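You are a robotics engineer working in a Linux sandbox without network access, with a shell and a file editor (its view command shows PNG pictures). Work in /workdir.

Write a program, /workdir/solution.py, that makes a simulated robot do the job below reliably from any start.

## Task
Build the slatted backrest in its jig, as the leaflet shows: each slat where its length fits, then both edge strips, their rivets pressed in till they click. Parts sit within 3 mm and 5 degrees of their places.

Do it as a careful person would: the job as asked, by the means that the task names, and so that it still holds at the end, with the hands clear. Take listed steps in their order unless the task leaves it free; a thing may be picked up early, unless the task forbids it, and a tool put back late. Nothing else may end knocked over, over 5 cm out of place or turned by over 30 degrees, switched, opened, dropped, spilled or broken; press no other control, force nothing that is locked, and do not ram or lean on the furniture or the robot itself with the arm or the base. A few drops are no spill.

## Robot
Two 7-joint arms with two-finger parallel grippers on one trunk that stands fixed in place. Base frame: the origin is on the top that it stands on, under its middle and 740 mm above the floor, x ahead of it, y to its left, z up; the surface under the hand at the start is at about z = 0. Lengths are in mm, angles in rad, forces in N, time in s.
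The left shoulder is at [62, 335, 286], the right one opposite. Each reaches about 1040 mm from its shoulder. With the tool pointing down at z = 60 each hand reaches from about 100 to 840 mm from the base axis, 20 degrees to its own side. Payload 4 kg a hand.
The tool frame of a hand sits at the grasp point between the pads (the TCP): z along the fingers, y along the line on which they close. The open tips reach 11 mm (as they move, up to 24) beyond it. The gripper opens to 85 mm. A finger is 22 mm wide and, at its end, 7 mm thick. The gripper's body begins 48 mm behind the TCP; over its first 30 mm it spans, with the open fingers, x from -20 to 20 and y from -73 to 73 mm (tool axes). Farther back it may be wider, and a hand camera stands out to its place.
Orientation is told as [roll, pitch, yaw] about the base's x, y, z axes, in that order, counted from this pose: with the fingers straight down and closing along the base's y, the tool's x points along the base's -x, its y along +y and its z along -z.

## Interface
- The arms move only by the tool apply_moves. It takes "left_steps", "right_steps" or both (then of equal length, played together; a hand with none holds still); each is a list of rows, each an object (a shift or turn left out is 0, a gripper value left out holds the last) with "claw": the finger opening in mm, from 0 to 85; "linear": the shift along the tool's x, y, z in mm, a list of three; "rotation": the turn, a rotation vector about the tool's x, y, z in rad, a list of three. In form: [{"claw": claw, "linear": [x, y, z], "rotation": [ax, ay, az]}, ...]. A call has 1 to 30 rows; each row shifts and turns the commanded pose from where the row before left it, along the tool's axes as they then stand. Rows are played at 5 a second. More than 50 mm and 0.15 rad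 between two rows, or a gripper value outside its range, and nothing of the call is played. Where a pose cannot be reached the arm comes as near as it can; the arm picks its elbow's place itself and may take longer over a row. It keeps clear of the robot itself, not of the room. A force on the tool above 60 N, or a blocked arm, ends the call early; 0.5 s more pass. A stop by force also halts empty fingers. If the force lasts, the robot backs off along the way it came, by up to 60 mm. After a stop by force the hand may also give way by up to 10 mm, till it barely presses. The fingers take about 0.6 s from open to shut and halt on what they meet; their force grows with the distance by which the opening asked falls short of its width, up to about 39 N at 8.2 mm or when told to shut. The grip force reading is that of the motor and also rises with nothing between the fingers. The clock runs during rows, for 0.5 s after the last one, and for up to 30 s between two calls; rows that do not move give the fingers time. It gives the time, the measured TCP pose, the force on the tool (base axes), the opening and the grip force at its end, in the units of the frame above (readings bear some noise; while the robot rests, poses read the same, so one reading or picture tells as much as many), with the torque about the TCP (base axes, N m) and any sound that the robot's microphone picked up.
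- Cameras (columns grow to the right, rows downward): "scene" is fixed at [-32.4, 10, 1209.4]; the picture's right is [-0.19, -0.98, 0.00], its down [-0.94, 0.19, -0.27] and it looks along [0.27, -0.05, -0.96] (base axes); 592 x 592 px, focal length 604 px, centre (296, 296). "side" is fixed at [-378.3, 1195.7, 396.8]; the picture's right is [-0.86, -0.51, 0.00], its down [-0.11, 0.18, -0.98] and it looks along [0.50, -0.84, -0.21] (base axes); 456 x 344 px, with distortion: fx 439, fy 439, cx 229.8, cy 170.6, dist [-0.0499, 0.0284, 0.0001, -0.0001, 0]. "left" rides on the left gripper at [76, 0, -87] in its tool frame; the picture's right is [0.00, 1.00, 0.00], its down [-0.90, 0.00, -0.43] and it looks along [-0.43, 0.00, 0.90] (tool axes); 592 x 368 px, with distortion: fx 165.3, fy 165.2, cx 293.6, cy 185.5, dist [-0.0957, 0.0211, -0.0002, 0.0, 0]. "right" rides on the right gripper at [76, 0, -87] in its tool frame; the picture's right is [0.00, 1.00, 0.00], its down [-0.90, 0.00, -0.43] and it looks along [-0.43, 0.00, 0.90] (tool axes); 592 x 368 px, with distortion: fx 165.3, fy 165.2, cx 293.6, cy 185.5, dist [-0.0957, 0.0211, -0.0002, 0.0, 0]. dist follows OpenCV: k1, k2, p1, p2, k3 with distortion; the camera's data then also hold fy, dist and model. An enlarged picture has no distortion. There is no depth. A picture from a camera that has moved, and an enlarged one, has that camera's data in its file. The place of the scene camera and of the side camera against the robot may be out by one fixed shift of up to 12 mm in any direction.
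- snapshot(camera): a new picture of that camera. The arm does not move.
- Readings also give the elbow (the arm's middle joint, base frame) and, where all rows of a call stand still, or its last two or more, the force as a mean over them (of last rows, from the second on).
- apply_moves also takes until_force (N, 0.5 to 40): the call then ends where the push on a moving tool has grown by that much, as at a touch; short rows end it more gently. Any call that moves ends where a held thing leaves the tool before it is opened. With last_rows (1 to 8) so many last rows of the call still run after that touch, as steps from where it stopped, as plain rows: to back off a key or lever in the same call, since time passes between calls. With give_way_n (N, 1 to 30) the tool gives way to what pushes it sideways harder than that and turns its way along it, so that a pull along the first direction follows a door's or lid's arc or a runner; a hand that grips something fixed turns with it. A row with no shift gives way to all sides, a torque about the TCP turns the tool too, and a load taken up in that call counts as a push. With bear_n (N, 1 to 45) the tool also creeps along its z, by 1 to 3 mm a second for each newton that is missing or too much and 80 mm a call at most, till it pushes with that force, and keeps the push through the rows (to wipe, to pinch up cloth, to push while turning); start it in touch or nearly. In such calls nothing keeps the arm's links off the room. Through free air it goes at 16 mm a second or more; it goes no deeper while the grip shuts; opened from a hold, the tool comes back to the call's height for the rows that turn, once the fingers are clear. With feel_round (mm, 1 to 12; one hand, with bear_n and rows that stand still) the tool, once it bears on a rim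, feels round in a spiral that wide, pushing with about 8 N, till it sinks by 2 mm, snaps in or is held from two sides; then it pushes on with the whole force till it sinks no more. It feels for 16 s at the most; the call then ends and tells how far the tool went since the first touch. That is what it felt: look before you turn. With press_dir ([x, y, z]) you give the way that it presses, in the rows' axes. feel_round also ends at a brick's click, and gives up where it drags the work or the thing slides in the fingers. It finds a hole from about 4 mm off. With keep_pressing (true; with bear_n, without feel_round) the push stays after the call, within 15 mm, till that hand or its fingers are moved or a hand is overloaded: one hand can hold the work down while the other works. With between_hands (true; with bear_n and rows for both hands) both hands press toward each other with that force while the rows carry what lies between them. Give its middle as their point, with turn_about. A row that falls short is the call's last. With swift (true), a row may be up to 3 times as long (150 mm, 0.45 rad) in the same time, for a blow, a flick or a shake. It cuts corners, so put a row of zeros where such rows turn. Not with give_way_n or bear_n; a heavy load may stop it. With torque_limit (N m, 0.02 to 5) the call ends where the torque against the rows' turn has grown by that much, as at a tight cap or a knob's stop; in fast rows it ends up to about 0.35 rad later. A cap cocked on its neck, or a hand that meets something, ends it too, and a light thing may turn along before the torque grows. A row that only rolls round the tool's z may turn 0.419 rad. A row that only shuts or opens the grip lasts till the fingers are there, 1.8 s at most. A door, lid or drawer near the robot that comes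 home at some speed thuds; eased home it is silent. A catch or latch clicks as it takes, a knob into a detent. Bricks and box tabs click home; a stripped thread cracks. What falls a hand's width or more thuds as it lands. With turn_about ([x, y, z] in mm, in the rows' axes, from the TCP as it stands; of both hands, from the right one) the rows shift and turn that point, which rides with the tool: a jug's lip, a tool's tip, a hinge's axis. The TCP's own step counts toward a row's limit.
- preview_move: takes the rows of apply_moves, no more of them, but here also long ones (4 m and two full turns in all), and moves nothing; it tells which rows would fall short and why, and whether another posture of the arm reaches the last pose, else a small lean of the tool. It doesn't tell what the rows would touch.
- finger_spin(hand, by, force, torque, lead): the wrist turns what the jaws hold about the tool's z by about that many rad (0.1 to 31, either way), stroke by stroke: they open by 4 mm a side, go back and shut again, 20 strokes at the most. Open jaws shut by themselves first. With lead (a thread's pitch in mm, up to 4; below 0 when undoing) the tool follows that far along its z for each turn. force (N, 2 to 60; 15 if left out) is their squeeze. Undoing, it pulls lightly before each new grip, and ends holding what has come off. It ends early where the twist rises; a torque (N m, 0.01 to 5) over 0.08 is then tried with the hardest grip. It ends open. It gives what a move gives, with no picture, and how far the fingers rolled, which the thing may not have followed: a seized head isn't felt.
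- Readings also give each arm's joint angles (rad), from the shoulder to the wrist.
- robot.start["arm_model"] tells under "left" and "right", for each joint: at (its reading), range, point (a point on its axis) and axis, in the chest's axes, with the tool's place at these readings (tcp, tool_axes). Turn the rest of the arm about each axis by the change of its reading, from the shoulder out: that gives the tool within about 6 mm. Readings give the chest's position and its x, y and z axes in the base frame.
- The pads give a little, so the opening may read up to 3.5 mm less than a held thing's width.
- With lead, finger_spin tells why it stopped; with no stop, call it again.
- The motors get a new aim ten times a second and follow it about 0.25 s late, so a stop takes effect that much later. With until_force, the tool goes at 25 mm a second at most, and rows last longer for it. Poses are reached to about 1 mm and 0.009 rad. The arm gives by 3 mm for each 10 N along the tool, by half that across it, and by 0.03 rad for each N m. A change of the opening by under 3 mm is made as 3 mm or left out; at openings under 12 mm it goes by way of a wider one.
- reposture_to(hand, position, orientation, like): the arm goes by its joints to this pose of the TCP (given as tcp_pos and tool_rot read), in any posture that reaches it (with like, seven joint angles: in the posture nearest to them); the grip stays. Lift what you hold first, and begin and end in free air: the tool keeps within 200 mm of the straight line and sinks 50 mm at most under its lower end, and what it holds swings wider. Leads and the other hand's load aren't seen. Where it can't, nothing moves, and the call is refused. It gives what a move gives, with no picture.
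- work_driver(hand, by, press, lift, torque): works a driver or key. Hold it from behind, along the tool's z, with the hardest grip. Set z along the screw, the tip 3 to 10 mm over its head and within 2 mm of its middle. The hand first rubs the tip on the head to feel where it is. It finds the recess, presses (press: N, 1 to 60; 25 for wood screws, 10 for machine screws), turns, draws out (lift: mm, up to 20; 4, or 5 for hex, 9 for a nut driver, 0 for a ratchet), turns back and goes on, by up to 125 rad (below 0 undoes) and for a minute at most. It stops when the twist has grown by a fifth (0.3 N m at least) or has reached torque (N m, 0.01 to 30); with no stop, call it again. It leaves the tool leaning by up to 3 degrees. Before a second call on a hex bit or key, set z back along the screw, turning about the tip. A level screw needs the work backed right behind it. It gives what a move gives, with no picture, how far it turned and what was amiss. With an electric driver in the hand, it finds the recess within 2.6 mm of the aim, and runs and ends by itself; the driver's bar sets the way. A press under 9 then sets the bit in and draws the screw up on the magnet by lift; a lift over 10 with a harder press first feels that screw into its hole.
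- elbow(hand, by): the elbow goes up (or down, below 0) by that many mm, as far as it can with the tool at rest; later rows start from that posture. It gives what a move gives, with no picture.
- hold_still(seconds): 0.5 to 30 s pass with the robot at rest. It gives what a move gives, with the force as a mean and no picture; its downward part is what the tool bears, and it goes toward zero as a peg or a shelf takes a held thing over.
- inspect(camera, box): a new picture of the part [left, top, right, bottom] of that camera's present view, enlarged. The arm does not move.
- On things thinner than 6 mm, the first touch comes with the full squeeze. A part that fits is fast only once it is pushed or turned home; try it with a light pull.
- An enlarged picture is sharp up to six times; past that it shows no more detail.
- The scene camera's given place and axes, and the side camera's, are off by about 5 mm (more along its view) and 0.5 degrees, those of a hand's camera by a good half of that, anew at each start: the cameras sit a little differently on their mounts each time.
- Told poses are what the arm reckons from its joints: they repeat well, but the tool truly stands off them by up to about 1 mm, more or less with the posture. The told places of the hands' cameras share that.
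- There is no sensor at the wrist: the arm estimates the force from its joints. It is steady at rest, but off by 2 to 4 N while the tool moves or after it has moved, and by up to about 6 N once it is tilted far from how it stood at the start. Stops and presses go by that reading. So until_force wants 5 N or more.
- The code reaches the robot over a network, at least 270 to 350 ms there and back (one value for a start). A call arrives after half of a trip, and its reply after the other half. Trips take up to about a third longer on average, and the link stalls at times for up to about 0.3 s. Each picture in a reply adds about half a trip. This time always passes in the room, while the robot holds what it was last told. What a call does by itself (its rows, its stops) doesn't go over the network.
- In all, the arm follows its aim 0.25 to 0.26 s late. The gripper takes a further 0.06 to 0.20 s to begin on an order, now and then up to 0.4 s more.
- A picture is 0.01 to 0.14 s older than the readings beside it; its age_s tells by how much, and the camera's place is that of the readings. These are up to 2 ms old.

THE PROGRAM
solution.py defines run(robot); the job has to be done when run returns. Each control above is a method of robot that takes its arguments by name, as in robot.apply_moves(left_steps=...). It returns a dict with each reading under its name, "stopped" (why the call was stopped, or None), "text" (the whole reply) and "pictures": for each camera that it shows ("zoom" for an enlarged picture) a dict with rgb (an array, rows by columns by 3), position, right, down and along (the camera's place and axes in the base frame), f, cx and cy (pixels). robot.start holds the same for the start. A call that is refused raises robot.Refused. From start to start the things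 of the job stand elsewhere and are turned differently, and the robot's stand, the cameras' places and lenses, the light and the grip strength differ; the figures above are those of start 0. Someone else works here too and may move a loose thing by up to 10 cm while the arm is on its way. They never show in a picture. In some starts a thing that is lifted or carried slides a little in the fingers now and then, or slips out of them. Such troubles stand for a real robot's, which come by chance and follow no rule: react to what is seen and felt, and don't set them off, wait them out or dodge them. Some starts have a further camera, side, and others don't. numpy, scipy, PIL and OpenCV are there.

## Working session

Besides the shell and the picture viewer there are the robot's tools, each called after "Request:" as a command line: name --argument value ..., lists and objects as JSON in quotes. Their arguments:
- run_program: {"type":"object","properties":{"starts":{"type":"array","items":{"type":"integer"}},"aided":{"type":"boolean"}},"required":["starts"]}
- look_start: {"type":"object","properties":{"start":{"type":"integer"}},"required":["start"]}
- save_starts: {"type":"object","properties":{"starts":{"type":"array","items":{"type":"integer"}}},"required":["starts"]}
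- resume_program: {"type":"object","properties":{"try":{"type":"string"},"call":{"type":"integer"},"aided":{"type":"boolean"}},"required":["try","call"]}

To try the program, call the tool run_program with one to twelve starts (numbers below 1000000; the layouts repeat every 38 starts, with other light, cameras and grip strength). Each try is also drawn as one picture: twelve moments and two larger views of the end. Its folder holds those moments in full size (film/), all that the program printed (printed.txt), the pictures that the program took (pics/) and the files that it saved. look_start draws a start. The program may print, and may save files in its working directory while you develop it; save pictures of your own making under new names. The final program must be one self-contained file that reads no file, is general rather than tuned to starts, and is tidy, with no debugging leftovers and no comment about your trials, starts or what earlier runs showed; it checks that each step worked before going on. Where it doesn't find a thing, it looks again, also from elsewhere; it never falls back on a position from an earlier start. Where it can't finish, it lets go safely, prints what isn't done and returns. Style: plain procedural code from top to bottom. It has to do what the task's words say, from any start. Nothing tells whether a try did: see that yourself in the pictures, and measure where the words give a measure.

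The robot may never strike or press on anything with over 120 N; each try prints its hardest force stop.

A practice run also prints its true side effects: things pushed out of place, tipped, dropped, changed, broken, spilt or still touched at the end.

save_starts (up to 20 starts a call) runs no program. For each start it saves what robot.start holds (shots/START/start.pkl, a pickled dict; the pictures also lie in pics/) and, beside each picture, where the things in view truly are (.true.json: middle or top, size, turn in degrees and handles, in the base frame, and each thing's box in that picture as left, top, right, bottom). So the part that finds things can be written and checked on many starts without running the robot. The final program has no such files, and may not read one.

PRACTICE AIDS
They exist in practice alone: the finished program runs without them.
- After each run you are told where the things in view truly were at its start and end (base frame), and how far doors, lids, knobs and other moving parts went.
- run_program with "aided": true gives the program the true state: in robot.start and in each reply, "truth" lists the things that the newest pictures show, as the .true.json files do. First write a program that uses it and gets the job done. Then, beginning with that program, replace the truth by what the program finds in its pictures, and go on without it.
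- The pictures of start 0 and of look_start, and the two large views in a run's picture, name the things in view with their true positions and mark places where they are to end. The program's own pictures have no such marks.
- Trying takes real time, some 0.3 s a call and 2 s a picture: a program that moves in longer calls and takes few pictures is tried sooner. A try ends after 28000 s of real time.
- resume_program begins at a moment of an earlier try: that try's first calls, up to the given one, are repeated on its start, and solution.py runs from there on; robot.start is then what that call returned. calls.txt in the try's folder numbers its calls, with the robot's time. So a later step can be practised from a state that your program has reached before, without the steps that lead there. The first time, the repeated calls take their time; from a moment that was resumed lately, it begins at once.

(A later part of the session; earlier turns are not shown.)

```bash
cd /workdir; sed -n '/^def quality/,$p' src/d_find.py; cat src/e_grips.py
```

```text
def quality(fit):
    return fit.share + 0.3 * fit.ends


def fit_slat(pictures, shape, guess, others):
    """Fit a slat and settle which one it is. If its ends are not clear, either end is held and each length tried."""
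    def refit(slat, where):
        return locate(pictures, slat, where, (1, 1, 1, 0.02, 0.01, 0.01), 1.5, others)

    rough = locate(pictures, shape, guess, (6, 4, 4, 0.05, 0.05, 0.05, 0.05), 10, others)
    fit = refit(slat_of_length(shape.length * rough.stretch), rough.pose)
    if fit.share < 0.6 or fit.ends > 0.6:
        return fit
    return max((refit(slat, rough.pose @ pose((side * (slat.length - shape.length * rough.stretch) / 2, 0, 0)))
                for slat in missing_slats() for side in (-1, 1)), key=quality)


def fit_bar(pictures, shape, guesses, others):
    """The best fit of a bar among the guesses."""
    fits, others = [], same_colour(shape, others)
    for guess in guesses:
        if shape is STRIP:
            fits.append(locate(pictures, shape, guess, (6, 4, 4, 0.05, 0.05, 0.05), 10, others))
        else:
            fits.append(fit_slat(pictures, shape, guess, others))
        if is_sure(fits[-1]):
            break
    fit = max(fits, key=quality)
    heading, pitch, roll = Rotation.from_matrix(fit.pose[:3, :3]).as_euler("ZYX")
    if abs(pitch) < 0.03 and abs(np.sin(2 * roll)) < 0.25 and apply(fit.pose, fit.shape.points)[:, 2].min() < 5:
        fit.pose = on_table(fit.shape, pose(fit.pose[:3, 3], heading, 0, round(2 * roll / np.pi) * np.pi / 2))
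    return fit


def nearest_pictures(pictures, point):
    """The two pictures that show a point most nearly from above."""
    showing = [p for p in pictures if sample(p.open, project(p, point)[None, None], False)[0, 0]]
    showing = [picture for picture in showing if picture.hand in job.calibrated] or showing
    return sorted(showing, key=lambda picture: norm(picture.told[:2, 3] - point[:2]))[:2]


def lies_at(thing, centre, heading):
    """Whether a part lies about at a place and, if it is a bar, along a heading."""
    own = heading_of(thing.pose[:3, 0])
    along, aside, _ = abs((centre - middle_of(thing)) @ pose(heading=own)[:3, :3])
    return along < 8 + 0.3 * thing.shape.length and aside < 13 and (thing.shape is RIVET or abs(np.sin(heading - own)) < 0.1)


def is_among(thing, things):
    return any(lies_at(other, middle_of(thing), heading_of(thing.pose[:3, 0])) for other in same_colour(thing.shape, things))


def heights_with(things):
    """The heights of the jig, the parts in their seats and the bars among some things."""
    known, job.loose = job.loose, [thing for thing in things if thing.shape is not RIVET]
    heights, job.loose = part_heights(0), known
    return heights


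def nearest_first(pictures, find):
    """What is found in each of the pictures, in the order of the distance from its camera."""
    seen = [(norm(picture.told[:2, 3] - patch.centre[:2]), patch) for picture in pictures for patch in find(picture)]
    return [patch for _, patch in sorted(seen, key=lambda pair: pair[0])]


def find_parts(pictures):
    """Bring the list of loose parts up to date with some pictures."""
    unseen = [thing for thing in job.loose if not nearest_pictures(pictures, middle_of(thing))]
    known = [thing for thing in job.loose if thing.shape is not RIVET and is_sure(thing)]
    found, heights = [], heights_with([])
    for kind in (SLATS[0], STRIP):
        for patch in nearest_first(pictures, lambda picture: bar_patches(picture, kind)):
            if not any(lies_at(thing, patch.centre, patch.heading) for thing in same_colour(kind, found) if is_sure(thing)):
                shape = STRIP if kind is STRIP else slat_of_length(patch.length)
                others = [thing for thing in found + known if is_sure(thing) and not lies_at(thing, patch.centre, patch.heading)]
                guesses = [resting(shape, pose(patch.centre, patch.heading, 0, roll) @ pose(-shape.height / 2 * UP), heights)
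                           for roll in rolls_of(shape)]
                fit = fit_bar(nearest_pictures(pictures, patch.centre), shape, guesses, others + job.placed)
                found += [fit] * int(fit.share > 0.5)
    for thing in known:
        showing = nearest_pictures(pictures, middle_of(thing))
        if showing and not is_among(thing, filter(is_sure, found)):
            found += [thing] * int(locate(showing, thing.shape, thing.pose, (1, 1, 1, 0.01, 0.01, 0.01), 2).share > 0.35)
    heights = heights_with(found)
    for patch in nearest_first(pictures, lambda picture: rivet_patches(picture, found + same_colour(RIVET, job.placed))):
        guess = resting(RIVET, pose(patch.centre - 5 * towards(patch.heading), patch.heading), heights)
        found.append(SimpleNamespace(shape=RIVET, pose=guess, share=0.5 * patch.surround, ends=0.0))
    job.loose = []
    for thing in sorted(found + unseen, key=lambda thing: not is_sure(thing)):
        twin = thing.shape.colour == "slat" and is_sure(thing) and any(other.shape is thing.shape for other in job.loose)
        if not twin and not is_among(thing, job.loose + job.placed):
            job.loose.append(thing)


def middle_of(thing):
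    return apply(thing.pose, (thing.shape.points.min(0) + thing.shape.points.max(0)) / 2)


def rivet_patches(picture, known):
    """Dark patches of a rivet's size that have table, wood or the backrest all round them."""
    scale = picture.f / (picture.told[2, 3] - 8)
    bars = [silhouette(picture, thing.shape.pieces, thing.pose) for thing in job.placed if thing.shape is not RIVET]
    frame = silhouette(picture, [np.vstack(FRAME.rails)] if bars else FRAME.rails, job.frame, 1 + 2 * scale)
    mask = 1 - frame + frame * cv2.erode(np.max([0 * frame] + bars, 0), disc(2 * scale))
    mask &= (picture.colours["dark"] > 0.5) & uncovered(picture, known)
    found = patches(picture, cv2.morphologyEx(mask, cv2.MORPH_CLOSE, disc(max(1, scale))), 8, 4.8)
    backdrop = np.maximum(picture.colours["table"] + picture.colours["wood"], 0.7 * (frame | (1 - uncovered(picture, known))))
    for patch in found:
        patch.surround = sample(backdrop.astype(np.float32), project(picture, patch.centre + ring(22, 24))[None]).mean()
    return [patch for patch in found if 7 < patch.length < 38 and 5 < patch.width < 27 and patch.surround > 0.55
            and job.room[cells(patch.centre)] < TALL]


def forget(thing):
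    job.loose = [other for other in job.loose if other is not thing]


def rivet_guesses(picture, near):
    """The poses at which a rivet's outline runs best along steps from dark to light and from grey to colour."""
    scale = picture.f / norm(picture.told[:3, 3] - near)
    slopes = 0
    for image, level in ((np.log(picture.rgb.mean(2) + 4), 0.06), (-picture.colours["grey"], 0.15)):
        slope = np.dstack(np.gradient(cv2.GaussianBlur(image, (0, 0), 0.7 * scale))[::-1]) * scale
        slopes += (slope / (norm(slope, axis=2, keepdims=True) + level)).astype(np.float32)
    shifts = scale * box(*[np.arange(-13, 13.1, 0.65)] * 2, [0])[:, None, :2]
    matches = []
    for heading, pitch in [*itertools.product(np.radians(np.arange(0, 360, 7.5)), (0.3, -0.05)), (0, -np.pi / 2)]:
        where = pose(near, heading, pitch) @ pose((-3.5, 0, 0))
        _, places, normals, _ = visible_edges(picture, RIVET, view_of(picture) @ where, picture.open)
        if len(places) > 20:
            scores = (sample(slopes, places + shifts) * normals).sum((1, 2)) / (len(places) + 25)
            shift = ground_points(picture, project(picture, near) + shifts[scores.argmax()], near[2])[0] - near
            matches.append((scores.max(), where[:3, 3] + shift, heading, pitch))
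    # One outline cannot tell a shank that slants down from one that slants up.
    matches = sorted(matches, key=lambda match: -match[0])[:3]
    return [pose(at, heading, slant) for _, at, heading, pitch in matches
            for slant in ((0.3, -0.05, -0.35) if pitch > -1 else (pitch, -pitch))]


def fit_in_hole(pictures, hole):
    """The best fit of a rivet that stands in a strip's hole, at any depth."""
    return max((locate(pictures, RIVET, pose(hole + height * UP, 0, np.pi / 2), (2, 1.2, 1.2, 1e-6, 0.12, 0.12), 4)
                for height in (5.5, 8.5, 11.5)), key=lambda fit: fit.share)


def fit_rivet(pictures, thing, heights):
    """The pose of a rivet that lies near its known place, on the table or on whatever else is there."""
    eye = inv(view_of(pictures[0]))[:3, 3]
    fits = [locate(pictures, RIVET, thing.pose, (2, 2, 2, 1e-6, 0.15, 0.15), 4)]
    fits += [fit_in_hole(pictures, hole) for hole in apply(job.frame, HOLES + STRIP_THICK * UP)
             if norm((hole - thing.pose[:3, 3])[:2]) < 15]
    for guess in rivet_guesses(pictures[0], middle_of(thing)):
        lowest = apply(guess, RIVET.points)[:, 2].min()
        for level in np.unique(np.round(heights[cells(guess[:3, 3] + ring(4, 6))] / 3) * 3):
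            ray = guess[:3, 3] - eye
            where = moved(guess, ray * (level - lowest) / ray[2])
            fits.append(locate(pictures, RIVET, where, (2, 2, 2, 1e-6, 0.15, 0.15), 3))
    fit = max(fits, key=lambda fit: fit.share)
    if apply(fit.pose, RIVET.points)[:, 2].min() < 3.5:
        height = on_table(RIVET, fit.pose)[2, 3]
        fit.pose[:3, 3] = ground_points(pictures[0], project(pictures[0], fit.pose[:3, 3]), height)[0]
    return fit


def greyness(picture, thing):
    mask = silhouette(picture, thing.shape.pieces, thing.pose)
    return (mask * np.maximum(picture.colours["grey"], picture.colours["dark"])).sum() / max(mask.sum(), 1)


def examine_rivet(thing, others):
    pictures = look_twice(middle_of(thing) + ring(22, 4), 190)
    fit = fit_rivet(pictures, thing, heights_with(others))
    return fit if fit.share > 0.7 and greyness(pictures[0], fit) > 0.45 else None


def is_measured(fit):
    """Whether a part's pose is known well enough to take it with a narrow opening."""
    return fit.share > 0.6 and fit.ends > 0.4


def examine_bar(thing, others):
    """Fit a bar to pictures from above and from both its sides. If its outline is not clear, a rough pose has to do."""
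    points, across = apply(thing.pose, thing.shape.points), towards(heading_of(thing.pose[:3, 0]) + np.pi / 2)
    pictures = []
    for side in (0, 0.45, -0.45):
        pictures.append(look(points, 270, [pictures[0].hand] if pictures else job.calibrated,
                             lambda tool, eye: 12 * abs((eye - middle_of(thing)) @ across / 270 - side),
                             (points[::8, None] + ring(35, 4)).reshape(-1, 3)))
    if norm((middle_of(thing) - job.frame[:3, 3])[:2]) < 150:
        sight_frame(pictures, job.placed + [thing])
    fit = fit_bar(pictures, thing.shape, [thing.pose], others + job.placed)
    if is_sure(fit):
        return fit
    rough = hunt(pictures, thing.shape, others)
    fit = max(fit, fit_bar(pictures, thing.shape, [guess.pose for guess in rough], others + job.placed), key=quality)
    return fit if is_measured(fit) or fit.share > 0.78 else rough[0] if rough[0].score > 0.35 else None


def examine(thing):
    """Measure from close by how a part lies, and which slat it is."""
    forget(thing)
    fit = (examine_rivet if thing.shape is RIVET else examine_bar)(thing, list(filter(is_sure, job.loose)))
    if fit is None:
        if thing.share > 0.5:
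            job.missed_at = middle_of(thing)
        job.blanks.append(thing)
        raise Setback("the part does not lie where it was seen")
    job.loose = [other for other in job.loose if not is_among(other, [fit])] + [fit]
    return fit


def search(shape):
    """The loose parts that may be of a shape. If none is known, look where one was missed, then everywhere.

    Things that have already been examined in vain are passed over, till nothing else is left.
    """
    def candidates():
        return [thing for thing in job.loose
                if (thing.shape is shape or thing.shape.colour == shape.colour and not is_sure(thing))
                and (is_sure(thing) or not is_among(thing, job.blanks))]

    def look_through(pictures):
        find_parts(pictures)
        if pictures and shape is not RIVET and not candidates():
            job.loose += [thing for thing in hunt(pictures, shape, job.loose + job.blanks)[:1] if thing.score > 0.25]

    if job.missed_at is not None:
        near, job.missed_at = job.missed_at * [1, 1, 0], None
        with contextlib.suppress(Setback):
            look_through(look_twice(near + ring(30, 4), 400, ring(130 + shape.points[:, 0].max(), 8) + near))
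    for x, height in ((330, 427), (220, 380), (440, 427)):
        if not candidates():
            look_through(scan_table(x, height))
            map_room([])
        if not candidates() and x == 220:
            job.blanks = []
    if not candidates():
        raise Setback("the part is nowhere to be seen")
    return candidates()
# ---------------------------------------------------------------------------------- choosing grips

def seating_grips(thing):
    """Grips with which a part can go straight into its seat."""
    shape, grips = thing.shape, []
    if shape is RIVET:
        # The head sits at the finger tips, and the shank slants out of them toward the camera.
        # With the rivet upright, a corner of each finger droops and limits how deep it goes into its hole.
        axis = thing.pose[:3, 0]
        for slant, offset, spare in itertools.product(np.radians((24, 28, 32, 36, 40)), (0, 2, 4, 6), (11, 7, 4)):
            lean, droop = np.arccos(np.clip(-axis[2], -1, 1)) - slant, (11 + offset) * np.sin(slant)
            if lean < 1.1 and droop < 7.3:
                tool = tool_pose(thing.pose[:3, 3], heading_of(axis), lean) @ pose((offset, 0, 2.5 - tip_reach(shape.width)))
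                cost = 0.3 * (droop - 4) + 4 * max(0, lean - 0.95)
                grips.append(SimpleNamespace(cost=cost + 3 / spare, tool=tool, opening=shape.width + spare))
    elif thing.pose[2, 2] > 0.9:
        # Only the thin finger tips fit between the slats, and beside a strip they come down on the rim.
        for side, lean, offset, less, spare in itertools.product((0, np.pi), (0, 0.15, -0.15, 0.3, -0.3),
                                                                 (12, 25, 0, 40, -15), (0, 1.5), (13, 8, 5)):
            if shape is STRIP:
                top, bite = STRIP_THICK, 5.5 - 11 * abs(lean) - less
            else:
                top = slat_top(shape.length, offset)
                bite = 6.5 - 8 * abs(lean - slat_top(shape.length, offset + 1) + top) - less
            if bite > 3.5:
                tips = thing.pose @ pose(heading=side) @ tool_pose((offset, 0, top - bite), 0, lean)
                cost = abs(offset - 12) / 20 + 5 * abs(lean) + less
                grips.append(SimpleNamespace(cost=cost + 3 / spare, tool=tips @ pose((0, 0, -tip_reach(shape.width))),
                                             opening=shape.width + spare))
    return grips


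def shifting_grips(thing):
    """Grips with which a part can at least be lifted and laid down elsewhere."""
    shape, along = thing.shape, heading_of(thing.pose[:3, 0])
    if shape is RIVET:
        # Best across its head; between the jig and the holder the fingers can only close along the gap.
        turns = np.r_[np.arange(16) * np.pi / 8, np.arange(4) * np.pi / 2 + heading_of(job.frame[:3, 0]) - along]
        lying = abs(thing.pose[2, 0]) < 0.8
        holds = [(lying * (1.5 * abs(np.sin(turn)) + abs(np.sin(2 * turn))), shape.points, turn) for turn in turns]
        offsets, spares, bites = np.arange(-9, 9.1, 1.5), (11, 7, 4), (5.5, 3.5, 2, 0.8)
    else:
        # A slat on its back is taken lightly by an end, so that it can be rolled with its arch on the table.
        on_back = thing.pose[2, 2] < -0.5 and shape is not STRIP
        holds = [(abs(abs(piece[:, 0].mean()) - on_back * (shape.length / 2 - 15)) / 20, piece, turn)
                 for piece in shape.pieces[1::3] for turn in (0, np.pi)]
        offsets, spares, bites = (0, 5, -5), (24, 11, 7, 4), (12, 9, 5.5, 3.5, 2)[2 * on_back:]
    grips, care = [], 1 if is_measured(thing) else 4
    for cost, piece, turn in holds:
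        points = apply(thing.pose, piece)
        across = points @ towards(along + turn + np.pi / 2)
        contact = (points[across < across.min() + 1.5].mean(0) + points[across > across.max() - 1.5].mean(0)) / 2
        width = np.ptp(across)
        for lean, bite in itertools.product((0, 0.3, -0.3, 0.55, -0.55), bites):
            tool = tool_pose(contact, along + turn, lean) @ pose((0, 0, bite - tip_reach(width)))
            grips += [SimpleNamespace(cost=cost + abs(lean) + abs(offset) / 10 + care * (4 / bite + 3 / spare),
                                      tool=moved(tool, offset * tool[:3, 0]), opening=width + spare)
                      for offset in offsets for spare in spares]
    return grips


def obstacles(skip=None):
    """Height maps for work close to things, each with the cost of being clear by no more than its margin."""
    return SimpleNamespace(near=[(cost, height_map(margin, skip)) for cost, margin in ((0, 4), (0.6, 2), (1.5, 1))],
                           travel=travel_map())


def pose_cost(hand, tool, opening, load, maps):
    """The cost of lowering a hand into a pose from above, or None if that cannot be done."""
    points = apply(tool, hand_cloud(round(opening), 2))
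    if headroom(points, maps.near[-1][1]) <= 1.2 or (joints := posture(hand, tool)) is None:
        return None
    if hover_over(hand, tool, moving_cloud(hand, opening, load), maps.travel) is None:
        return None
    tightness = next(cost for cost, heights in maps.near if headroom(points, heights) > 1.2)
    return tightness + strain(joints) + setbacks_at(hand, tool)


def best_seating(hand, load, seat, maps):
    """The best tool pose that has a held part over its seat; its goal is the part's pose in the frame."""
    options = []
    for turn in np.arange(24) * np.pi / 12 if seat.shape is RIVET else (0, np.pi):
        goal = pose(seat.local[:3, 3], turn) @ pose(-seat.local[:3, 3]) @ seat.local
        tool = job.frame @ moved(goal, (SHANK if seat.shape is RIVET else 14) * UP) @ inv(load.pose)
        # A rivet's tip shows best against the length of the strip.
        cost = 0.4 * (1 + np.sign(goal[0, 3]) * -np.cos(heading_of(job.frame[:3, :3].T @ tool[:3, 0]))) * (seat.shape is RIVET)
        options.append(SimpleNamespace(cost=cost, hand=hand, tool=tool, goal=goal))
    return cheapest(options, lambda option, allowed: pose_cost(hand, option.tool, load.shape.width, load, maps))


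def best_grip(thing, grips, maps, seat=None):
    """The best of some grips for either hand, or None. With a seat, the hand must get there as well."""
    def judge(grip, allowed):
        cost = pose_cost(grip.hand, grip.tool, grip.opening, None, maps)
        if cost is None or seat is None or cost >= allowed:
            return cost
        seating = best_seating(grip.hand, SimpleNamespace(shape=thing.shape, pose=inv(grip.tool) @ thing.pose), seat, maps)
        return None if seating is None else cost + seating.total

    return cheapest([SimpleNamespace(hand=hand, **vars(grip)) for grip in grips for hand in job.calibrated], judge)


def best_tipping(thing, maps):
    """The best way to tip over a bar that lies on its side on the open table, or None."""
    shape = thing.shape
    if shape is RIVET or abs(thing.pose[2, 1]) < 0.98:
        return None
    stroke = -unit(thing.pose[:3, 2] * [1, 1, 0]) * (shape.width + SLAT_THICK)
    swept = apply(thing.pose, shape.points) + np.linspace(0, stroke, 4)[:, None]
    if swept[..., 2].min() > 4 or maps.near[0][1][cells(swept)].max() > TABLE:
        return None
    options = []
    for end, side in itertools.product((-1, 1), repeat=2):
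        # The tips trail a little and so bear on the front edge alone; flat on top they would only drag the bar.
        corner = apply(thing.pose, [end * (shape.length / 2 - 10), 0, 0]) * [1, 1, 0] + shape.width * UP
        tool = tool_pose(corner, heading_of(side * stroke), -0.33 * side) @ pose((-2 * side, 0, -tip_reach(0)))
        options += [SimpleNamespace(cost=0, hand=hand, tool=tool, stroke=stroke) for hand in job.calibrated]

    def judge(push, allowed):
        costs = [pose_cost(push.hand, moved(push.tool, shift), 0, None, maps) for shift in (0, stroke - 12 * UP)]
        return None if None in costs else max(costs)

    return cheapest(options, judge)


# ----------------------------------------------------------------------------- taking and putting

def look_again(hand, thing):
    """Measure a part once more from right above it; gives the level move that it needs against its known pose."""
    if thing.shape is RIVET:
        picture = photograph(hand, thing.pose[:3, 3] + ring(25, 4))
        fit = locate_near([picture], RIVET, thing.pose, (1.5, 1.5, 1.5, 1e-6, 0.05, 0.05))
        # One picture hardly tells the distance, but the rivet's height is known.
        fit.pose[:3, 3] = ground_points(picture, project(picture, fit.pose[:3, 3]), thing.pose[2, 3])[0]
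    else:
        pictures = [photograph(hand, bar_end(thing.shape, thing.pose, side)) for side in (-1, 1)]
        fit = locate_near(pictures, thing.shape, thing.pose, (2, 2, 0.7, 0.02, 0.005, 0.01),
                          same_colour(thing.shape, job.placed + job.loose))
    if fit.share < 0.55 or fit.best_end < 0.3:
        raise Setback("the part does not lie where it was seen")
    turn = Rotation.from_matrix(fit.pose[:3, :3] @ thing.pose[:3, :3].T).as_rotvec()[2]
    return pose(fit.pose[:3, 3], turn) @ pose(-thing.pose[:3, 3])


def bar_end(shape, where, side):
    return apply(where, box(side * (shape.length / 2 + np.array([-35, 20])), (-24, 24), [0]))


def take(thing, grip):
    """Grip a part and lift it."""
    hand, arm = grip.hand, job.arm[grip.hand]
    job.attempt = grip
    lift_clear(hand)
    set_fingers(hand, grip.opening)
    travel(hand, hover_over(hand, grip.tool, moving_cloud(hand, grip.opening, None), travel_map()))
    job.missed_at = middle_of(thing)
    forget(thing)
    tool = look_again(hand, thing) @ grip.tool if is_measured(thing) else grip.tool
    steer(hand, moved(tool, (arm.tool[2, 3] - tool[2, 3]) * UP))
    if lower(hand, arm.tool[2, 3] - tool[2, 3]):
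        if arm.tool[2, 3] > tool[2, 3] + 2.5:
            raise Setback("the fingers came down on something")
        rise(hand, 2)  # The tips reach further as the fingers close.
    note(job.robot.apply_moves(**{hand + "_steps": [{"claw": 0.0}]}))
    if arm.opening < 3.5 or arm.squeeze < 10:
        raise Setback("the fingers found nothing")
    arm.load = SimpleNamespace(shape=thing.shape, pose=inv(grip.tool) @ thing.pose, width=arm.opening)
    job.missed_at = None
    lift_clear(hand)


def release(hand, spare):
    """Open the fingers just enough; gives the part that they held, which counts as a loose one again."""
    arm = job.arm[hand]
    part = SimpleNamespace(shape=arm.load.shape, pose=arm.tool @ arm.load.pose, share=1.0, ends=0.0)
    arm.load = None
    job.loose.append(part)
    note(job.robot.apply_moves(**{hand + "_steps": [{"claw": float(arm.opening + spare)}, {}]}))
    return part


def attitudes(hand):
    """The best ways to hold the hand while it lays its part on the table, with the TCP over the origin.

    A slat on its back is rolled as far as there is room for, so that it falls on its side.
    """
    arm, ways = job.arm[hand], []
    shape = arm.load.shape
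    on_back = shape.colour == "slat" and arm.load.pose[2, 2] > 0.7
    for roll in (0, 0.8, -0.8, 0.95, -0.95) if on_back else (0,):
        options = []
        for lean in np.arange(-12, 21) * 0.05:
            tool = pose(roll=roll) @ tool_pose((0, 0, 0), 0, lean)
            part = tool @ arm.load.pose
            heights = apply(part, shape.points)[:, 2]
            height = 0.6 - min(apply(tool, hand_cloud(round(arm.opening + 5), 99))[:, 2].min(), heights.min() + 1)
            pitch = np.arcsin(np.clip(-part[2, 0], -1, 1))
            cost = (5 * abs(pitch - RIVET_SLANT) if shape is RIVET else 80 * abs(pitch)) + 15 * on_back * (0.95 - abs(roll))
            cost += 0.1 * (heights.mean() + height) + 0.2 * (heights.min() + height) + 0.3 * abs(lean)
            options.append(SimpleNamespace(cost=cost, tool=moved(tool, height * UP), part=moved(part, height * UP)))
        ways += sorted(options, key=lambda option: option.cost)[:3 if shape is RIVET else 1]
    return ways


def cost_of_lying(shape, where, maps):
    """How hard it will be to go on with a part once it has settled from a pose."""
    heading, _, roll = Rotation.from_matrix(where[:3, :3]).as_euler("ZYX")
    roll = round(2 * roll / np.pi) * np.pi / 2 * (shape is not RIVET)
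    lying = SimpleNamespace(shape=shape, pose=on_table(shape, pose(where[:3, 3], heading, RIVET_SLANT * (shape is RIVET), roll)))
    grips = [grip for grip in seating_grips(lying) if grip.opening > shape.width + 10 and grip.cost < 2.4]
    step = best_grip(lying, grips, maps) or best_tipping(lying, maps)
    return 4 if step is None else step.total - step.cost


def drawn_back(tool):
    """A leaning hand's pose once it has drawn back on the level, which also helps a rolled slat over."""
    return moved(tool, tool[:3, 2] * [-35, -35, 0])


def set_down(hand):
    """Lay the part in the hand on a free spot, as well as can be for taking it again."""
    arm, maps = job.arm[hand], obstacles()
    shape, options = arm.load.shape, []
    free, roomy = (np.maximum(part_heights(margin), job.room_for_links) <= TABLE for margin in (20, 45))
    spots = box(np.arange(165, 750, 30), SHOULDER[hand][1] + np.arange(-540, 541, 30), [0])
    costs = (norm((spots - job.frame[:3, 3])[:, :2], axis=1) / 150 + norm((spots - arm.tool[:3, 3])[:, :2], axis=1) / 600
             + sum(1.5 * (norm(spots - used, axis=1) < 60) for used in job.spots))
    for way, heading in itertools.product(attitudes(hand), np.arange(0, 2 * np.pi, np.pi / (6 if shape is RIVET else 12))):
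        turn = pose(heading=heading)
        under = cells(spots[:, None] + apply(turn @ way.part, shape.points[::7]))
        options += [SimpleNamespace(cost=cost + way.cost + 1.5 * (not has_room), hand=hand, way=way, place=moved(turn, spot))
                    for spot, cost, fits, has_room in zip(spots, costs, free[under].all(1), roomy[under].all(1)) if fits]

    def judge(option, allowed):
        option.tool = option.place @ option.way.tool
        cost = pose_cost(hand, option.tool, arm.opening + 5, arm.load, maps)
        if cost is None or pose_cost(hand, drawn_back(option.tool), arm.opening + 5, None, maps) is None:
            return None
        for error in (0, -0.3, 0.3) if shape is RIVET else (0,):
            if cost < allowed:
                cost += cost_of_lying(shape, option.place @ pose(heading=error) @ option.way.part, maps)
        return cost

    job.attempt = spot = cheapest(options, judge)
    if spot is None:
        raise Setback("there is no free spot on the table")
    travel(hand, hover_over(hand, spot.tool, moving_cloud(hand, arm.opening, arm.load), maps.travel))
    lower(hand, arm.tool[2, 3] - spot.tool[2, 3])
    job.spots.append(spot.place[:3, 3])
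    part = release(hand, 5)
    if shape is not RIVET and part.pose[2, 2] < 0.9:
        job.missed_at = middle_of(part)
    slide(hand, drawn_back(arm.aim), 3)
    lift_clear(hand)


def tip_over(thing, push):
    """Roll a bar from its side onto its lower face: the shut finger tips bear on an end and draw it over."""
    hand, arm = push.hand, job.arm[push.hand]
    job.attempt = push
    lift_clear(hand)
    set_fingers(hand, 0)
    travel(hand, hover_over(hand, push.tool, moving_cloud(hand, 0, None), travel_map()))
    job.missed_at = middle_of(thing)
    forget(thing)
    lower(hand, arm.tool[2, 3] - push.tool[2, 3] - 2)
    slide(hand, arm.aim, rest=8, bear_n=8)
    slide(hand, moved(arm.aim, push.stroke), 1.0, bear_n=8)
    arm.aim = arm.tool
    rise(hand, 30, 6)
    lift_clear(hand)
```

```bash
cd /workdir; cat src/f_seats.py src/z_run.py; cat dev/hooks.py | head -120
```

```text
# -------------------------------------------------------------------------------- slats and strips

def list_seats():
    """The seats of the slats, the strips and the rivets, each with its part's pose in the frame."""
    def seat(name, shape, local):
        return SimpleNamespace(name=name, shape=shape, local=local, pose=job.frame @ local, clicked=False)

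    slats = [seat(f"slat {k + 1}", SLATS[k], pose((POCKET_PITCH * (3 - k), 0, -POCKET_DEPTH), np.pi / 2)) for k in range(7)]
    strips = [seat(f"strip {k + 1}", STRIP, pose((first + second) / 2, heading_of(first - second)))
              for k, (first, second) in enumerate((HOLES[:2], HOLES[2:]))]
    rivets = [seat(f"rivet {k + 1}", RIVET, pose(hole + (STRIP_THICK + HEAD_THICK / 2) * UP, 0, np.pi / 2))
              for k, hole in enumerate(HOLES)]
    return slats, strips, rivets


def sight_bar(hand, shape, guess, goal):
    """Measure a bar and the frame in close pictures of the bar's ends and of those of its goal."""
    pictures = [photograph(hand, np.vstack([bar_end(shape, where, side) for where in (guess, job.frame @ goal)]))
                for side in (-1, 1)]
    roll = 0.02 if job.arm[hand].load is None else 0.002  # A part may slide between the pads, but not roll.
    bar = locate(pictures, shape, guess, (2, 1, 1.5, roll, 0.02, 0.01), 3)
    if bar.share < 0.72 or bar.best_end < 0.7:
        wide = photograph(hand, apply(guess, shape.points))
        rough = locate([wide], shape, guess, (8, 2, 4, roll, 0.1, 0.02), 14)
        bar = max(bar, locate(pictures, shape, rough.pose, (2, 1, 1.5, roll, 0.02, 0.01), 3), key=quality)
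    if bar.share < 0.5:
        raise Setback("the part is not seen where it should be")
    return bar.pose, sight_frame(pictures, job.placed + [bar])


def misfit(shape, where, goal):
    """How far a bar's ends lie from those of its goal, at the most: sideways or along, and above them."""
    ends = box((-shape.length / 2, shape.length / 2), [0], [0])
    errors = apply(where, ends) - apply(goal, ends[::int(np.sign(where[:3, 0] @ goal[:3, 0]) or 1)])
    return abs(errors[:, :2]).max(), errors[:, 2].max()


def is_seated(seat, where):
    """Whether a part with some pose in the frame lies in a seat; a rivet may still stand proud."""
    if seat.shape is RIVET:
        offset = (where - seat.local)[:3, 3]
        return norm(offset[:2]) < 4 and offset[2] < 11 and where[2, 0] < -0.93
    aside, above = misfit(seat.shape, where, seat.local)
    # A slat gets that low only in its pockets, while a strip lies freely within the rim.
    return where[2, 2] > 0.99 and (above < 4.5 and aside < 1.5 if seat.shape is STRIP else above < 2.8 and aside < 7)


def line_up(hand, goal):
    """Steer the bar in the hand straight above its goal; gives how far off it was, and its height above it."""
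    arm = job.arm[hand]
    bar, frame = sight_bar(hand, arm.load.shape, arm.tool @ arm.load.pose, goal)
    arm.load.pose, height = inv(arm.tool) @ bar, (inv(frame) @ bar - goal)[2, 3]
    steer(hand, frame @ moved(goal, height * UP) @ inv(arm.load.pose))
    return misfit(arm.load.shape, inv(frame) @ bar, goal)[0], height


def lay_bar(hand, seat, goal):
    """Lower the bar in the hand into its seat, let go of it and check how it lies."""
    arm, shape = job.arm[hand], seat.shape
    _, height = line_up(hand, goal)
    lower(hand, height - (FRAME_RIM if shape is STRIP else POCKET_DEPTH) - 3)
    for shift in [(0, 0, 0), (0, 0, 0), *ring(0.9, 4)]:
        for _ in range(3):
            aside, height = line_up(hand, moved(goal, shift))
            if aside < 1.2:
                break
        above = arm.aim
        touch(hand, height + 5)
        bar, frame = sight_bar(hand, shape, arm.tool @ arm.load.pose, goal)
        arm.load.pose = inv(arm.tool) @ bar
        if is_seated(seat, inv(frame) @ bar):
            break
        slide(hand, moved(above, max(0, arm.aim[2, 3] + 4 - above[2, 3]) * UP))
    else:
        job.missed_at = seat.pose[:3, 3]
        raise Setback("the part does not go into its seat")
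    part = release(hand, 4 if shape is STRIP else 2.5)
    rise(hand, 15, 5)
    part.pose, frame = sight_bar(hand, shape, part.pose, goal)
    if not is_seated(seat, inv(frame) @ part.pose):
        raise Setback("the part does not lie in its seat")
    forget(part)


# ------------------------------------------------------------------------------------------ rivets

def sight_rivet(hand, seat):
    """Measure the rivet in the hand and its hole in one picture; gives the picture and the hole's middle."""
    arm = job.arm[hand]
    strip = min((thing for thing in job.placed if thing.shape is STRIP),
                key=lambda thing: norm(thing.pose[:3, 3] - seat.pose[:3, 3]))
    hole = apply(strip.pose, [np.sign(apply(inv(strip.pose), seat.pose[:3, 3])[0]) * STRIP_HOLE, 0, STRIP_THICK])
    guess = arm.tool @ arm.load.pose
    picture = photograph(hand, np.vstack([apply(guess, RIVET.points), hole + ring(15, 8)]))
    picture.open |= silhouette(picture, RIVET.pieces[1:], guess, 12)
    fits = []
    for slant in (0, 0.25, -0.25, 0.5, -0.5):
        slid = arm.tool @ pose(arm.load.pose[:3, 3], 0, slant) @ pose(-arm.load.pose[:3, 3]) @ arm.load.pose
        fits.append(locate([picture], RIVET, slid, (1.5, 1.5, 1.5, 1e-6, 0.1, 0.1), 3))
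        if fits[-1].share > 0.75:
            break
    rivet = max(fits, key=lambda fit: fit.share)
    if rivet.share < 0.5:
        raise Setback("the rivet does not sit in the fingers as it should")
    arm.load.pose = inv(arm.tool) @ rivet.pose
    seen = locate_near([picture], STRIP, strip.pose, (1.5, 1.5, 0.01, 0.002, 0.002, 0.005), [rivet])
    if min(seen.share, seen.best_end) < 0.4:
        raise Setback("the strip's hole is not seen")
    return picture, apply(seen.pose @ inv(strip.pose), hole)


def probe(hand, tool, floor):
    """Lift the tool a little, move it over the place of a pose and go down to a height or till it touches."""
    arm = job.arm[hand]
    rise(hand, 2.5)
    steer(hand, moved(tool, (arm.tool[2, 3] - tool[2, 3]) * UP))
    touch(hand, arm.aim[2, 3] - floor)


def insert_rivet(hand, seat):
    """Stand the rivet in the hand in its hole. A touch beside the hole shows where its tip truly is."""
    arm, tip = job.arm[hand], np.array([HEAD_THICK / 2 + SHANK, 0, 0])
    for height in (15, 6):
        _, hole = sight_rivet(hand, seat)
        rivet = arm.tool @ arm.load.pose
        beside = 7 * unit(arm.tool[:3, 1] * [1, 1, 0])
        beside *= np.sign(beside @ (job.frame[:3, 3] - hole))
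        upright = nudge(np.r_[0, 0, 0, np.cross(rivet[:3, 0], -UP)])
        steer(hand, pose(hole + beside + height * UP) @ upright @ pose(-apply(rivet, tip)) @ arm.tool)
    if not touch(hand, 12):
        raise Setback("the rivet's tip does not find the strip")
    surface = arm.tool[2, 3]
    for _ in range(4):
        picture, hole = sight_rivet(hand, seat)
        standing = ground_points(picture, project(picture, apply(arm.tool @ arm.load.pose, tip)), hole[2])[0]
        target = moved(arm.tool, hole - standing)
        probe(hand, target, surface - 12)
        if surface - arm.tool[2, 3] > 4.5:
            break
    else:
        raise Setback("the rivet does not go into the strip")
    # Where the two holes are not in line, the rivet draws the strip about till it finds the frame's.
    for shift in FEELING_PLACES:
        if surface - arm.tool[2, 3] > STRIP_THICK + 1:
            break
        probe(hand, moved(target, job.frame[:3, :2] @ shift), surface - 12)
    else:
        raise Setback("the rivet does not go into the frame")
    hole += (arm.tool - target)[:3, 3] * [1, 1, 0]
    part = release(hand, 8)
    part.pose = pose(hole + 5.5 * UP, 0, np.pi / 2)
    slide(hand, moved(arm.aim, 10 * UP - 15 * arm.aim[:3, 2]), 6)
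    lift_clear(hand)
    if fit_in_hole([photograph(hand, hole + ring(25, 4))], hole).share < 0.8:
        raise Setback("the rivet does not stand in its hole")
    forget(part)


def press_rivet(seat):
    """Push a rivet that stands in its hole home with the shut finger tips, till it clicks."""
    top = seat.pose[:3, 3] + (HEAD_THICK / 2 + DOME) * UP
    options = [SimpleNamespace(cost=4 * abs(lean), hand=hand, tool=tool_pose(top, heading, lean) @ pose((0, 0, -tip_reach(0))))
               for hand in job.calibrated for heading in np.arange(16) * np.pi / 8 for lean in (0, 0.18, -0.18, 0.36, -0.36)]
    maps = obstacles(seat)
    job.attempt = push = cheapest(options, lambda option, allowed: pose_cost(option.hand, option.tool, 0, None, maps))
    if push is None:
        raise Setback("no hand reaches the rivet")
    hand, arm = push.hand, job.arm[push.hand]
    lift_clear(hand)
    set_fingers(hand, 0)
    travel(hand, hover_over(hand, push.tool, moving_cloud(hand, 0, None), maps.travel))
    clicks = job.clicks
    lower(hand, arm.tool[2, 3] - push.tool[2, 3] - 12)
    idle = note(job.robot.hold_still(seconds=0.5))[hand + "_contact_force"][2]
    touch(hand, 16)
    for _ in range(20):
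        if job.clicks > clicks or arm.force[2] - idle > 49:
            break
        slide(hand, moved(arm.aim, -2 * UP), rest=1)
    slide(hand, moved(arm.aim, (arm.tool[2, 3] - arm.aim[2, 3] + 15) * UP), 6)
    if job.clicks == clicks:
        raise Setback("the rivet did not click")
    seat.clicked = True
# ---------------------------------------------------------------------------------------- the job

def begin(robot):
    """Raise both hands, map the table, find the frame, calibrate the cameras and list the parts."""
    vars(job).update(robot=robot, arm={hand: SimpleNamespace(load=None) for hand in HANDS}, camera={}, table_tone={},
                     mount={hand: np.eye(4) for hand in HANDS}, calibrated=[], frame=None, jig={}, loose=[], placed=[],
                     attempt=None, setbacks=[], missed_at=None, blanks=[], spots=[], parking=False, clicks=0,
                     stands=list(SHOULDER.values()), table=np.zeros((MAP_SIZE[1] // 4, MAP_SIZE[0] // 4), np.uint8),
                     tops=TALL, gauged=[])
    note(robot.start)
    pictures = []
    for hand in HANDS:
        arm = job.arm[hand]
        arm.aim = arm.tool
        job.camera[hand] = inv(arm.tool) @ told_pose(robot.start["pictures"][hand])
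        job.stands.append(arm.tool[:3, 3])
        rise(hand, max(0, 340 - arm.tool[2, 3]), 30)
        pictures.append(photograph(hand))
    map_room(pictures)
    job.frame = find_frame(pictures)
    pictures = []
    for x in (330, 440):
        pictures += scan_table(x, 427)
        job.frame = find_frame(pictures)
        if job.frame is not None:
            break
    else:
        raise Setback("the frame is nowhere to be seen")
    find_parts(pictures)
    map_room([])
    for hand in HANDS[::-1] * 2:
        if hand not in job.calibrated and norm((job.frame[:3, 3] - SHOULDER[hand])[:2]) < 720:
            with contextlib.suppress(Setback):
                calibrate(hand)
    if not job.calibrated:
        raise Setback("no camera could be calibrated")
    job.loose = []
    find_parts(pictures)
    map_room([])


def reposition(thing, maps):
    """Tip a part over or move it, so that it can be gripped for its seat."""
    if push := best_tipping(thing, maps):
        tip_over(thing, push)
    elif grip := best_grip(thing, shifting_grips(thing), maps):
        take(thing, grip)
        set_down(grip.hand)
    elif all(norm(middle_of(thing) - place) > 60 for place in job.gauged):
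        job.gauged.append(middle_of(thing))
        gauge_obstacles(middle_of(thing))
    else:
        thing.ends = 0.0
        job.blanks.append(thing)
        raise Setback("no hand gets a grip on the part")


def fill_seat(seat):
    """Fetch a part for a seat. Put it in, or first bring it into a better position."""
    seat.pose = job.frame @ seat.local
    thing = min(search(seat.shape), key=lambda thing: (thing.shape is not seat.shape,
                                                       norm(middle_of(thing) - seat.pose[:3, 3]) - 300 * thing.share))
    on_frame = norm((middle_of(thing) - job.frame[:3, 3])[:2]) < 150
    if not is_sure(thing) or (thing.shape is not RIVET and (thing.pose[2, 2] < 0.99 or on_frame)):
        thing = examine(thing)
    if thing.shape is not seat.shape and is_measured(thing):
        job.blanks.append(thing)
        raise Setback("it is another slat")
    if thing.shape is seat.shape and thing.share > 0.6 and is_seated(seat, inv(job.frame) @ thing.pose):
        forget(thing)
        job.placed.append(seat)
        return
    maps = obstacles(thing)
    grip = best_grip(thing, seating_grips(thing), maps, seat) if is_measured(thing) else None
    if grip is None or grip.total > 6:
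        reposition(thing, maps)
        return
    take(thing, grip)
    hand, load = grip.hand, job.arm[grip.hand].load
    job.attempt = seating = best_seating(hand, load, seat, maps)
    travel(hand, hover_over(hand, seating.tool, moving_cloud(hand, load.shape.width, load), maps.travel))
    if seat.shape is RIVET:
        insert_rivet(hand, seat)
    else:
        lay_bar(hand, seat, seating.goal)
    seat.pose = job.frame @ seat.local
    job.placed.append(seat)


def review(seats):
    """Look over bars that were put in their seats; those that are seen there no longer count as missing."""
    pictures = look_twice(apply(job.frame, ring(60, 4)), 300, apply(job.frame, frame_outline(-10, 0)))
    frame = sight_frame(pictures, job.placed)
    for seat in seats:
        fit = locate(pictures, seat.shape, frame @ seat.local, (2, 2, 2, 0.02, 0.01, 0.01), 3)
        aside, above = misfit(seat.shape, inv(frame) @ fit.pose, seat.local)
        if fit.share < 0.5 or aside > 2.5 or above > 4:
            job.placed = [other for other in job.placed if other is not seat]
            job.missed_at = seat.pose[:3, 3]


def recover():
    """After a setback: remember the pose that failed, lay down what is held and lift the hands."""
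    for hand in HANDS * 3:
        if job.attempt is not None:
            job.setbacks.append(job.attempt)
            job.attempt = None
        with contextlib.suppress(Setback):
            lift_clear(hand)
            if job.arm[hand].load is not None:
                set_down(hand)


def work_through(seats, is_done, step):
    """Repeat a step on the first seat that is not done, with a limited number of tries for each."""
    for seat in seats:
        trouble = "the part could not be gripped well"
        for _ in range(18):
            if is_done(seat):
                break
            job.attempt = None
            try:
                step(seat)
            except Setback as setback:
                trouble = setback
                recover()
        if not is_done(seat):
            raise Setback(f"{seat.name}: {trouble}")


def is_filled(seat):
    return any(thing is seat for thing in job.placed)


def lay_all(seats):
    """Put bars in their seats, and go on only once they are all seen to lie there."""
    for _ in range(3):
        work_through(seats, is_filled, fill_seat)
        with contextlib.suppress(Setback):
            review(seats)
        if all(map(is_filled, seats)):
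            job.loose = [thing for thing in job.loose if thing.shape.colour != seats[0].shape.colour]
            return
    raise Setback("the parts do not stay in their seats")


def stand_clear(hand):
    """Lay down on the spot what the hand may still hold, and raise it well above the work."""
    arm = job.arm[hand]
    with contextlib.suppress(Setback):
        if arm.load is not None:
            lower(hand, arm.tool[2, 3])
            release(hand, 8)
    lift_clear(hand)
    if arm.tool[2, 3] < 200:
        rise(hand, 80)


def run(robot):
    slats = strips = rivets = []
    try:
        begin(robot)
        slats, strips, rivets = list_seats()
        lay_all(slats)
        lay_all(strips)
        work_through(rivets, is_filled, fill_seat)
        job.loose = []
        work_through(rivets, lambda seat: seat.clicked, press_rivet)
        print("The backrest is built.")
    except (Setback, robot.Refused) as setback:
        undone = [seat.name for seat in slats + strips if not is_filled(seat)] + [seat.name for seat in rivets if not seat.clicked]
        print(f"The backrest is not finished ({setback}). Not done: {', '.join(undone) or 'all of it'}.")
    for hand in HANDS:
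        stand_clear(hand)
# ---- development hooks (not part of the final program)
import pickle as _pk, time as _time
np.set_printoptions(precision=2, suppress=True, linewidth=190)
_log = open('log.txt', 'a'); _n = [0]
def log(*a):
    print(*a, file=_log, flush=True)
def desc(T): return np.r_[T[:3, 3], np.degrees(Rotation.from_matrix(T[:3, :3]).as_euler('ZYX'))]
_develop = develop
def develop(hand, shot, tool, opening):
    p = _develop(hand, shot, tool, opening); p.n = _n[0]; _n[0] += 1
    ok, jpg = cv2.imencode('.png', shot['rgb'][..., ::-1])
    _pk.dump(dict({k: v for k, v in shot.items() if k != 'rgb'}, png=jpg, hand=hand, tool=tool, opening=opening, mount=job.mount[hand],
                  tone=job.table_tone[hand], cal=hand in job.calibrated), open(f'p{p.n:03d}.pkl', 'wb'))
    return p
_note = note
def note(reply):
    _note(reply); job.now = reply.get('time_s', getattr(job, 'now', 0))
    extra = [l for l in reply.get('text', '').split('\n') if l and not l.startswith(('stops so far', 'left_', 'right_', 'chest', 'time', 'right joints', 'left joints', 'zoom'))]
    if extra and 'zoom' not in reply.get('pictures', {}): log('   reply', job.now, extra)
    return reply
def _wrap(name, after=None):
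    f = globals()[name]
    def g(*a, **k):
        t = _time.process_time()
        try: r = f(*a, **k)
        except Setback as e:
            log('!!', name, 'Setback:', e, 'pic', _n[0], 't', job.now); raise
        if after: after(r, _time.process_time() - t, *a, **k)
        return r
    globals()[name] = g
def _name(sh): return 'rivet' if sh is RIVET else 'strip' if sh is STRIP else 'frame' if sh is FRAME else f'slat{[s is sh for s in SLATS].index(True)}'
def _parts(r, t, *a, **k):
    for x in job.loose: log('  part', _name(x.shape), desc(x.pose), round(getattr(x, 'share', -1), 2), round(getattr(x, 'ends', -1), 2))
    _save()
def _save():
    cv2.imwrite('room.png', np.clip(np.maximum(height_map(0), 0)[::2, ::2] ** 0.5 * 12, 0, 255).astype(np.uint8))
    _pk.dump(dict(table=job.table, stands=job.stands, frame=job.frame, mount=job.mount, tone=job.table_tone, camera=job.camera, calibrated=job.calibrated,
                  loose=[(_name(x.shape), x.pose) for x in job.loose], placed=[(_name(x.shape), x.pose) for x in job.placed],
                  lens={h: {k: v for k, v in job.robot.start['pictures'][h].items()} for h in HANDS}), open(f'state{_n[0]:03d}.pkl', 'wb'))
_wrap('find_parts', _parts)
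_wrap('find_frame', lambda r, t, *a: log('frame', None if r is None else desc(r), round(t, 1)))
_wrap('calibrate', lambda r, t, h: log('calibrated', h, desc(job.mount[h]), 'frame', desc(job.frame)))
_wrap('look', lambda r, t, *a, **k: log(' look', r.hand, 'pic', r.n, desc(r.tool), job.arm[r.hand].joints, 'cpu', round(t, 1), 't', job.now))
_wrap('plan', lambda r, t, h, *a: (r is None or len(r) > 1 or t > 1) and log('  plan', h, r and [desc(x[0]).round() for x in r], round(t, 1)))
_wrap('travel')
def _fmt(o): return None if o is None else f"{o.hand} cost {o.cost:.1f}/{o.total:.1f} {desc(o.tool)} open {getattr(o,'opening',0):.0f}"
_locate = locate
def locate(pictures, shape, guess, spread, reach, hidden_by=()):
    r = _locate(pictures, shape, guess, spread, reach, hidden_by)
    _fits.append(([p.n for p in pictures], _name(shape), guess, r.pose, r.share, r.ends))
    if getattr(job, 'verbose', 0) and shape is not FRAME: log('    fit', _name(shape), 'pics', [p.n for p in pictures], desc(r.pose), 'moved', desc(inv(guess) @ r.pose), f'{r.share:.2f}/{r.ends:.2f}')
    return r
_fits = []
def _verbose(name, level):
    f = globals()[name]
    def g(*a, **k):
        old, job.verbose = getattr(job, 'verbose', 0), level
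        try: return f(*a, **k)
        finally: job.verbose = old
    globals()[name] = g
for _f in ('review', 'look_again', 'sight_bar', 'sight_rivet', 'insert_rivet'): _verbose(_f, 1)
_verbose('locate_near', 0)
_wrap('locate_near', lambda r, t, p, sh, g, *a: log('    fit', _name(sh), 'pics', [x.n for x in p], desc(r.pose), 'moved', desc(inv(g) @ r.pose), f'{r.share:.2f}/{r.best_end:.2f}'))
_wrap('examine', lambda r, t, x: log('examined', _name(r.shape), desc(r.pose), f'{r.share:.2f}/{r.ends:.2f}', 'cpu', round(t, 1)))
_wrap('take', lambda r, t, x, g: log('took', _name(x.shape), _fmt(g), 'width', job.arm[g.hand].opening, job.arm[g.hand].squeeze, 't', job.now))
_wrap('set_down', lambda r, t, h: log('set down', _fmt(job.attempt), desc(job.loose[-1].pose), 'cpu', round(t, 1), 't', job.now))
_wrap('misfit', lambda r, t, sh, a, b: log('   misfit', np.array(r), desc(inv(b) @ a)))
_wrap('touch', lambda r, t, h, d: log('   touch', r, job.arm[h].tool[:3, 3], job.arm[h].force))
_wrap('press_rivet', lambda r, t, s: log('pressed', s.name, _fmt(job.attempt), 't', job.now))
_wrap('review', lambda r, t, s: log('reviewed', [x.name for x in s if not is_filled(x)]))
_wrap('sight_frame', lambda r, t, *a: log('   frame', desc(r), round(t, 1)))
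_press = press_rivet
def press_rivet(seat):
    log('== press', seat.name, 'pic', _n[0], 'call', _calls[0], 't', job.now); _snap()
    try: _press(seat)
    except Setback as e:
        log('!!!!', seat.name, e); _events.append(f'press {seat.name}: {e}')
        if sum(e.startswith('press') for e in _events) > 5: raise _Abort()
        raise
_fill = fill_seat
def fill_seat(seat):
    if sum(e.startswith(seat.name) for e in _events) >= 7 or _calls[0] > 1300: raise _Abort()
    log('==', seat.name, 'pic', _n[0], 'call', _calls[0], 't', job.now); _snap()
    try: _fill(seat)
    except Setback as e:
        log('!!!!', seat.name, e, 'pic', _n[0], 't', job.now); _events.append(f'{seat.name}: {e}'); raise
_events = []; _calls = [0]
class _Abort(Exception): pass
def _snap():
    _save(); _pk.dump(_fits, open('fits.pkl', 'wb'))
    d = {k: v for k, v in vars(job).items() if k not in ('robot', 'room', 'room_for_links', 'attempt', 'loose', 'placed', 'setbacks', 'blanks')}
    d.update(blanks=[dict(vars(x), shape=_name(x.shape)) for x in job.blanks], loose=[dict(vars(x), shape=_name(x.shape)) for x in job.loose], placed=[x.name for x in job.placed],
             setbacks=[SimpleNamespace(hand=x.hand, tool=x.tool) for x in job.setbacks], lens=job.robot.start['pictures'], n=_n[0])
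    _pk.dump(d, open(f'job{_calls[0]:04d}.pkl', 'wb'))
class _Count:
    def __init__(s, r): s.__dict__['r'] = r
    def __getattr__(s, k):
        v = getattr(s.r, k)
        if k in ('start', 'Refused'): return v
        def g(*a, **kw):
            _calls[0] += 1
            try: return v(*a, **kw)
            except s.r.Refused as e: _calls[0] -= 1; log('   refused', k, str(e)[:200]); raise
        return g
_run = run
def run(robot):
    t = _time.time()
    try: _run(_Count(robot))
    except _Abort: print('ABORTED')
    finally:
        _snap(); print('events', '; '.join(e.replace('the part ', '').replace(' out of the fingers', '')[:40] for e in _events), 'clicks', job.clicks, round(_time.time() - t), 's real', round(_time.process_time()), 'cpu')
_wrap('tip_over', lambda r, t, x, p: log('tipped', desc(x.pose), _fmt(p), 't', job.now))
_wrap('gauge_obstacles', lambda r, t, p: log('gauged', p, 't', job.now))
_slide = slide
def slide(hand, target, step=15.0, rest=0, **options):
    r = _slide(hand, target, step, rest, **options)
    if 'bear_n' in options: log('   bear', job.arm[hand].tool[:3, 3], job.arm[hand].force)
    return r
```

```bash
cd /workdir; cat dev/l.sh; ls -d */ | head -30; ls tries | tail -15; for d in tries/046_*; do echo $d $(grep -h '^events' $d/printed.txt | cut -c1-600); done
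```

```text
#!/bin/bash
# l.sh RUN FROM_PATTERN N : compact log
awk -v p="$2" '$0 ~ p {f=1} f' /workdir/runs/$1/log.txt | grep -v "${4:-^ look\|changed by as much\|^   frame}" | sed 's/moved \[[^]]*\]//; s/array//g; s/  */ /g' | cut -c1-170 | head -${3:-40}
dev/
pics/
runs/
shots/
src/
start0/
view/
tries/046_*ls: cannot access 'tries': No such file or directory
grep: tries/046_*/printed.txt: No such file or directory
```

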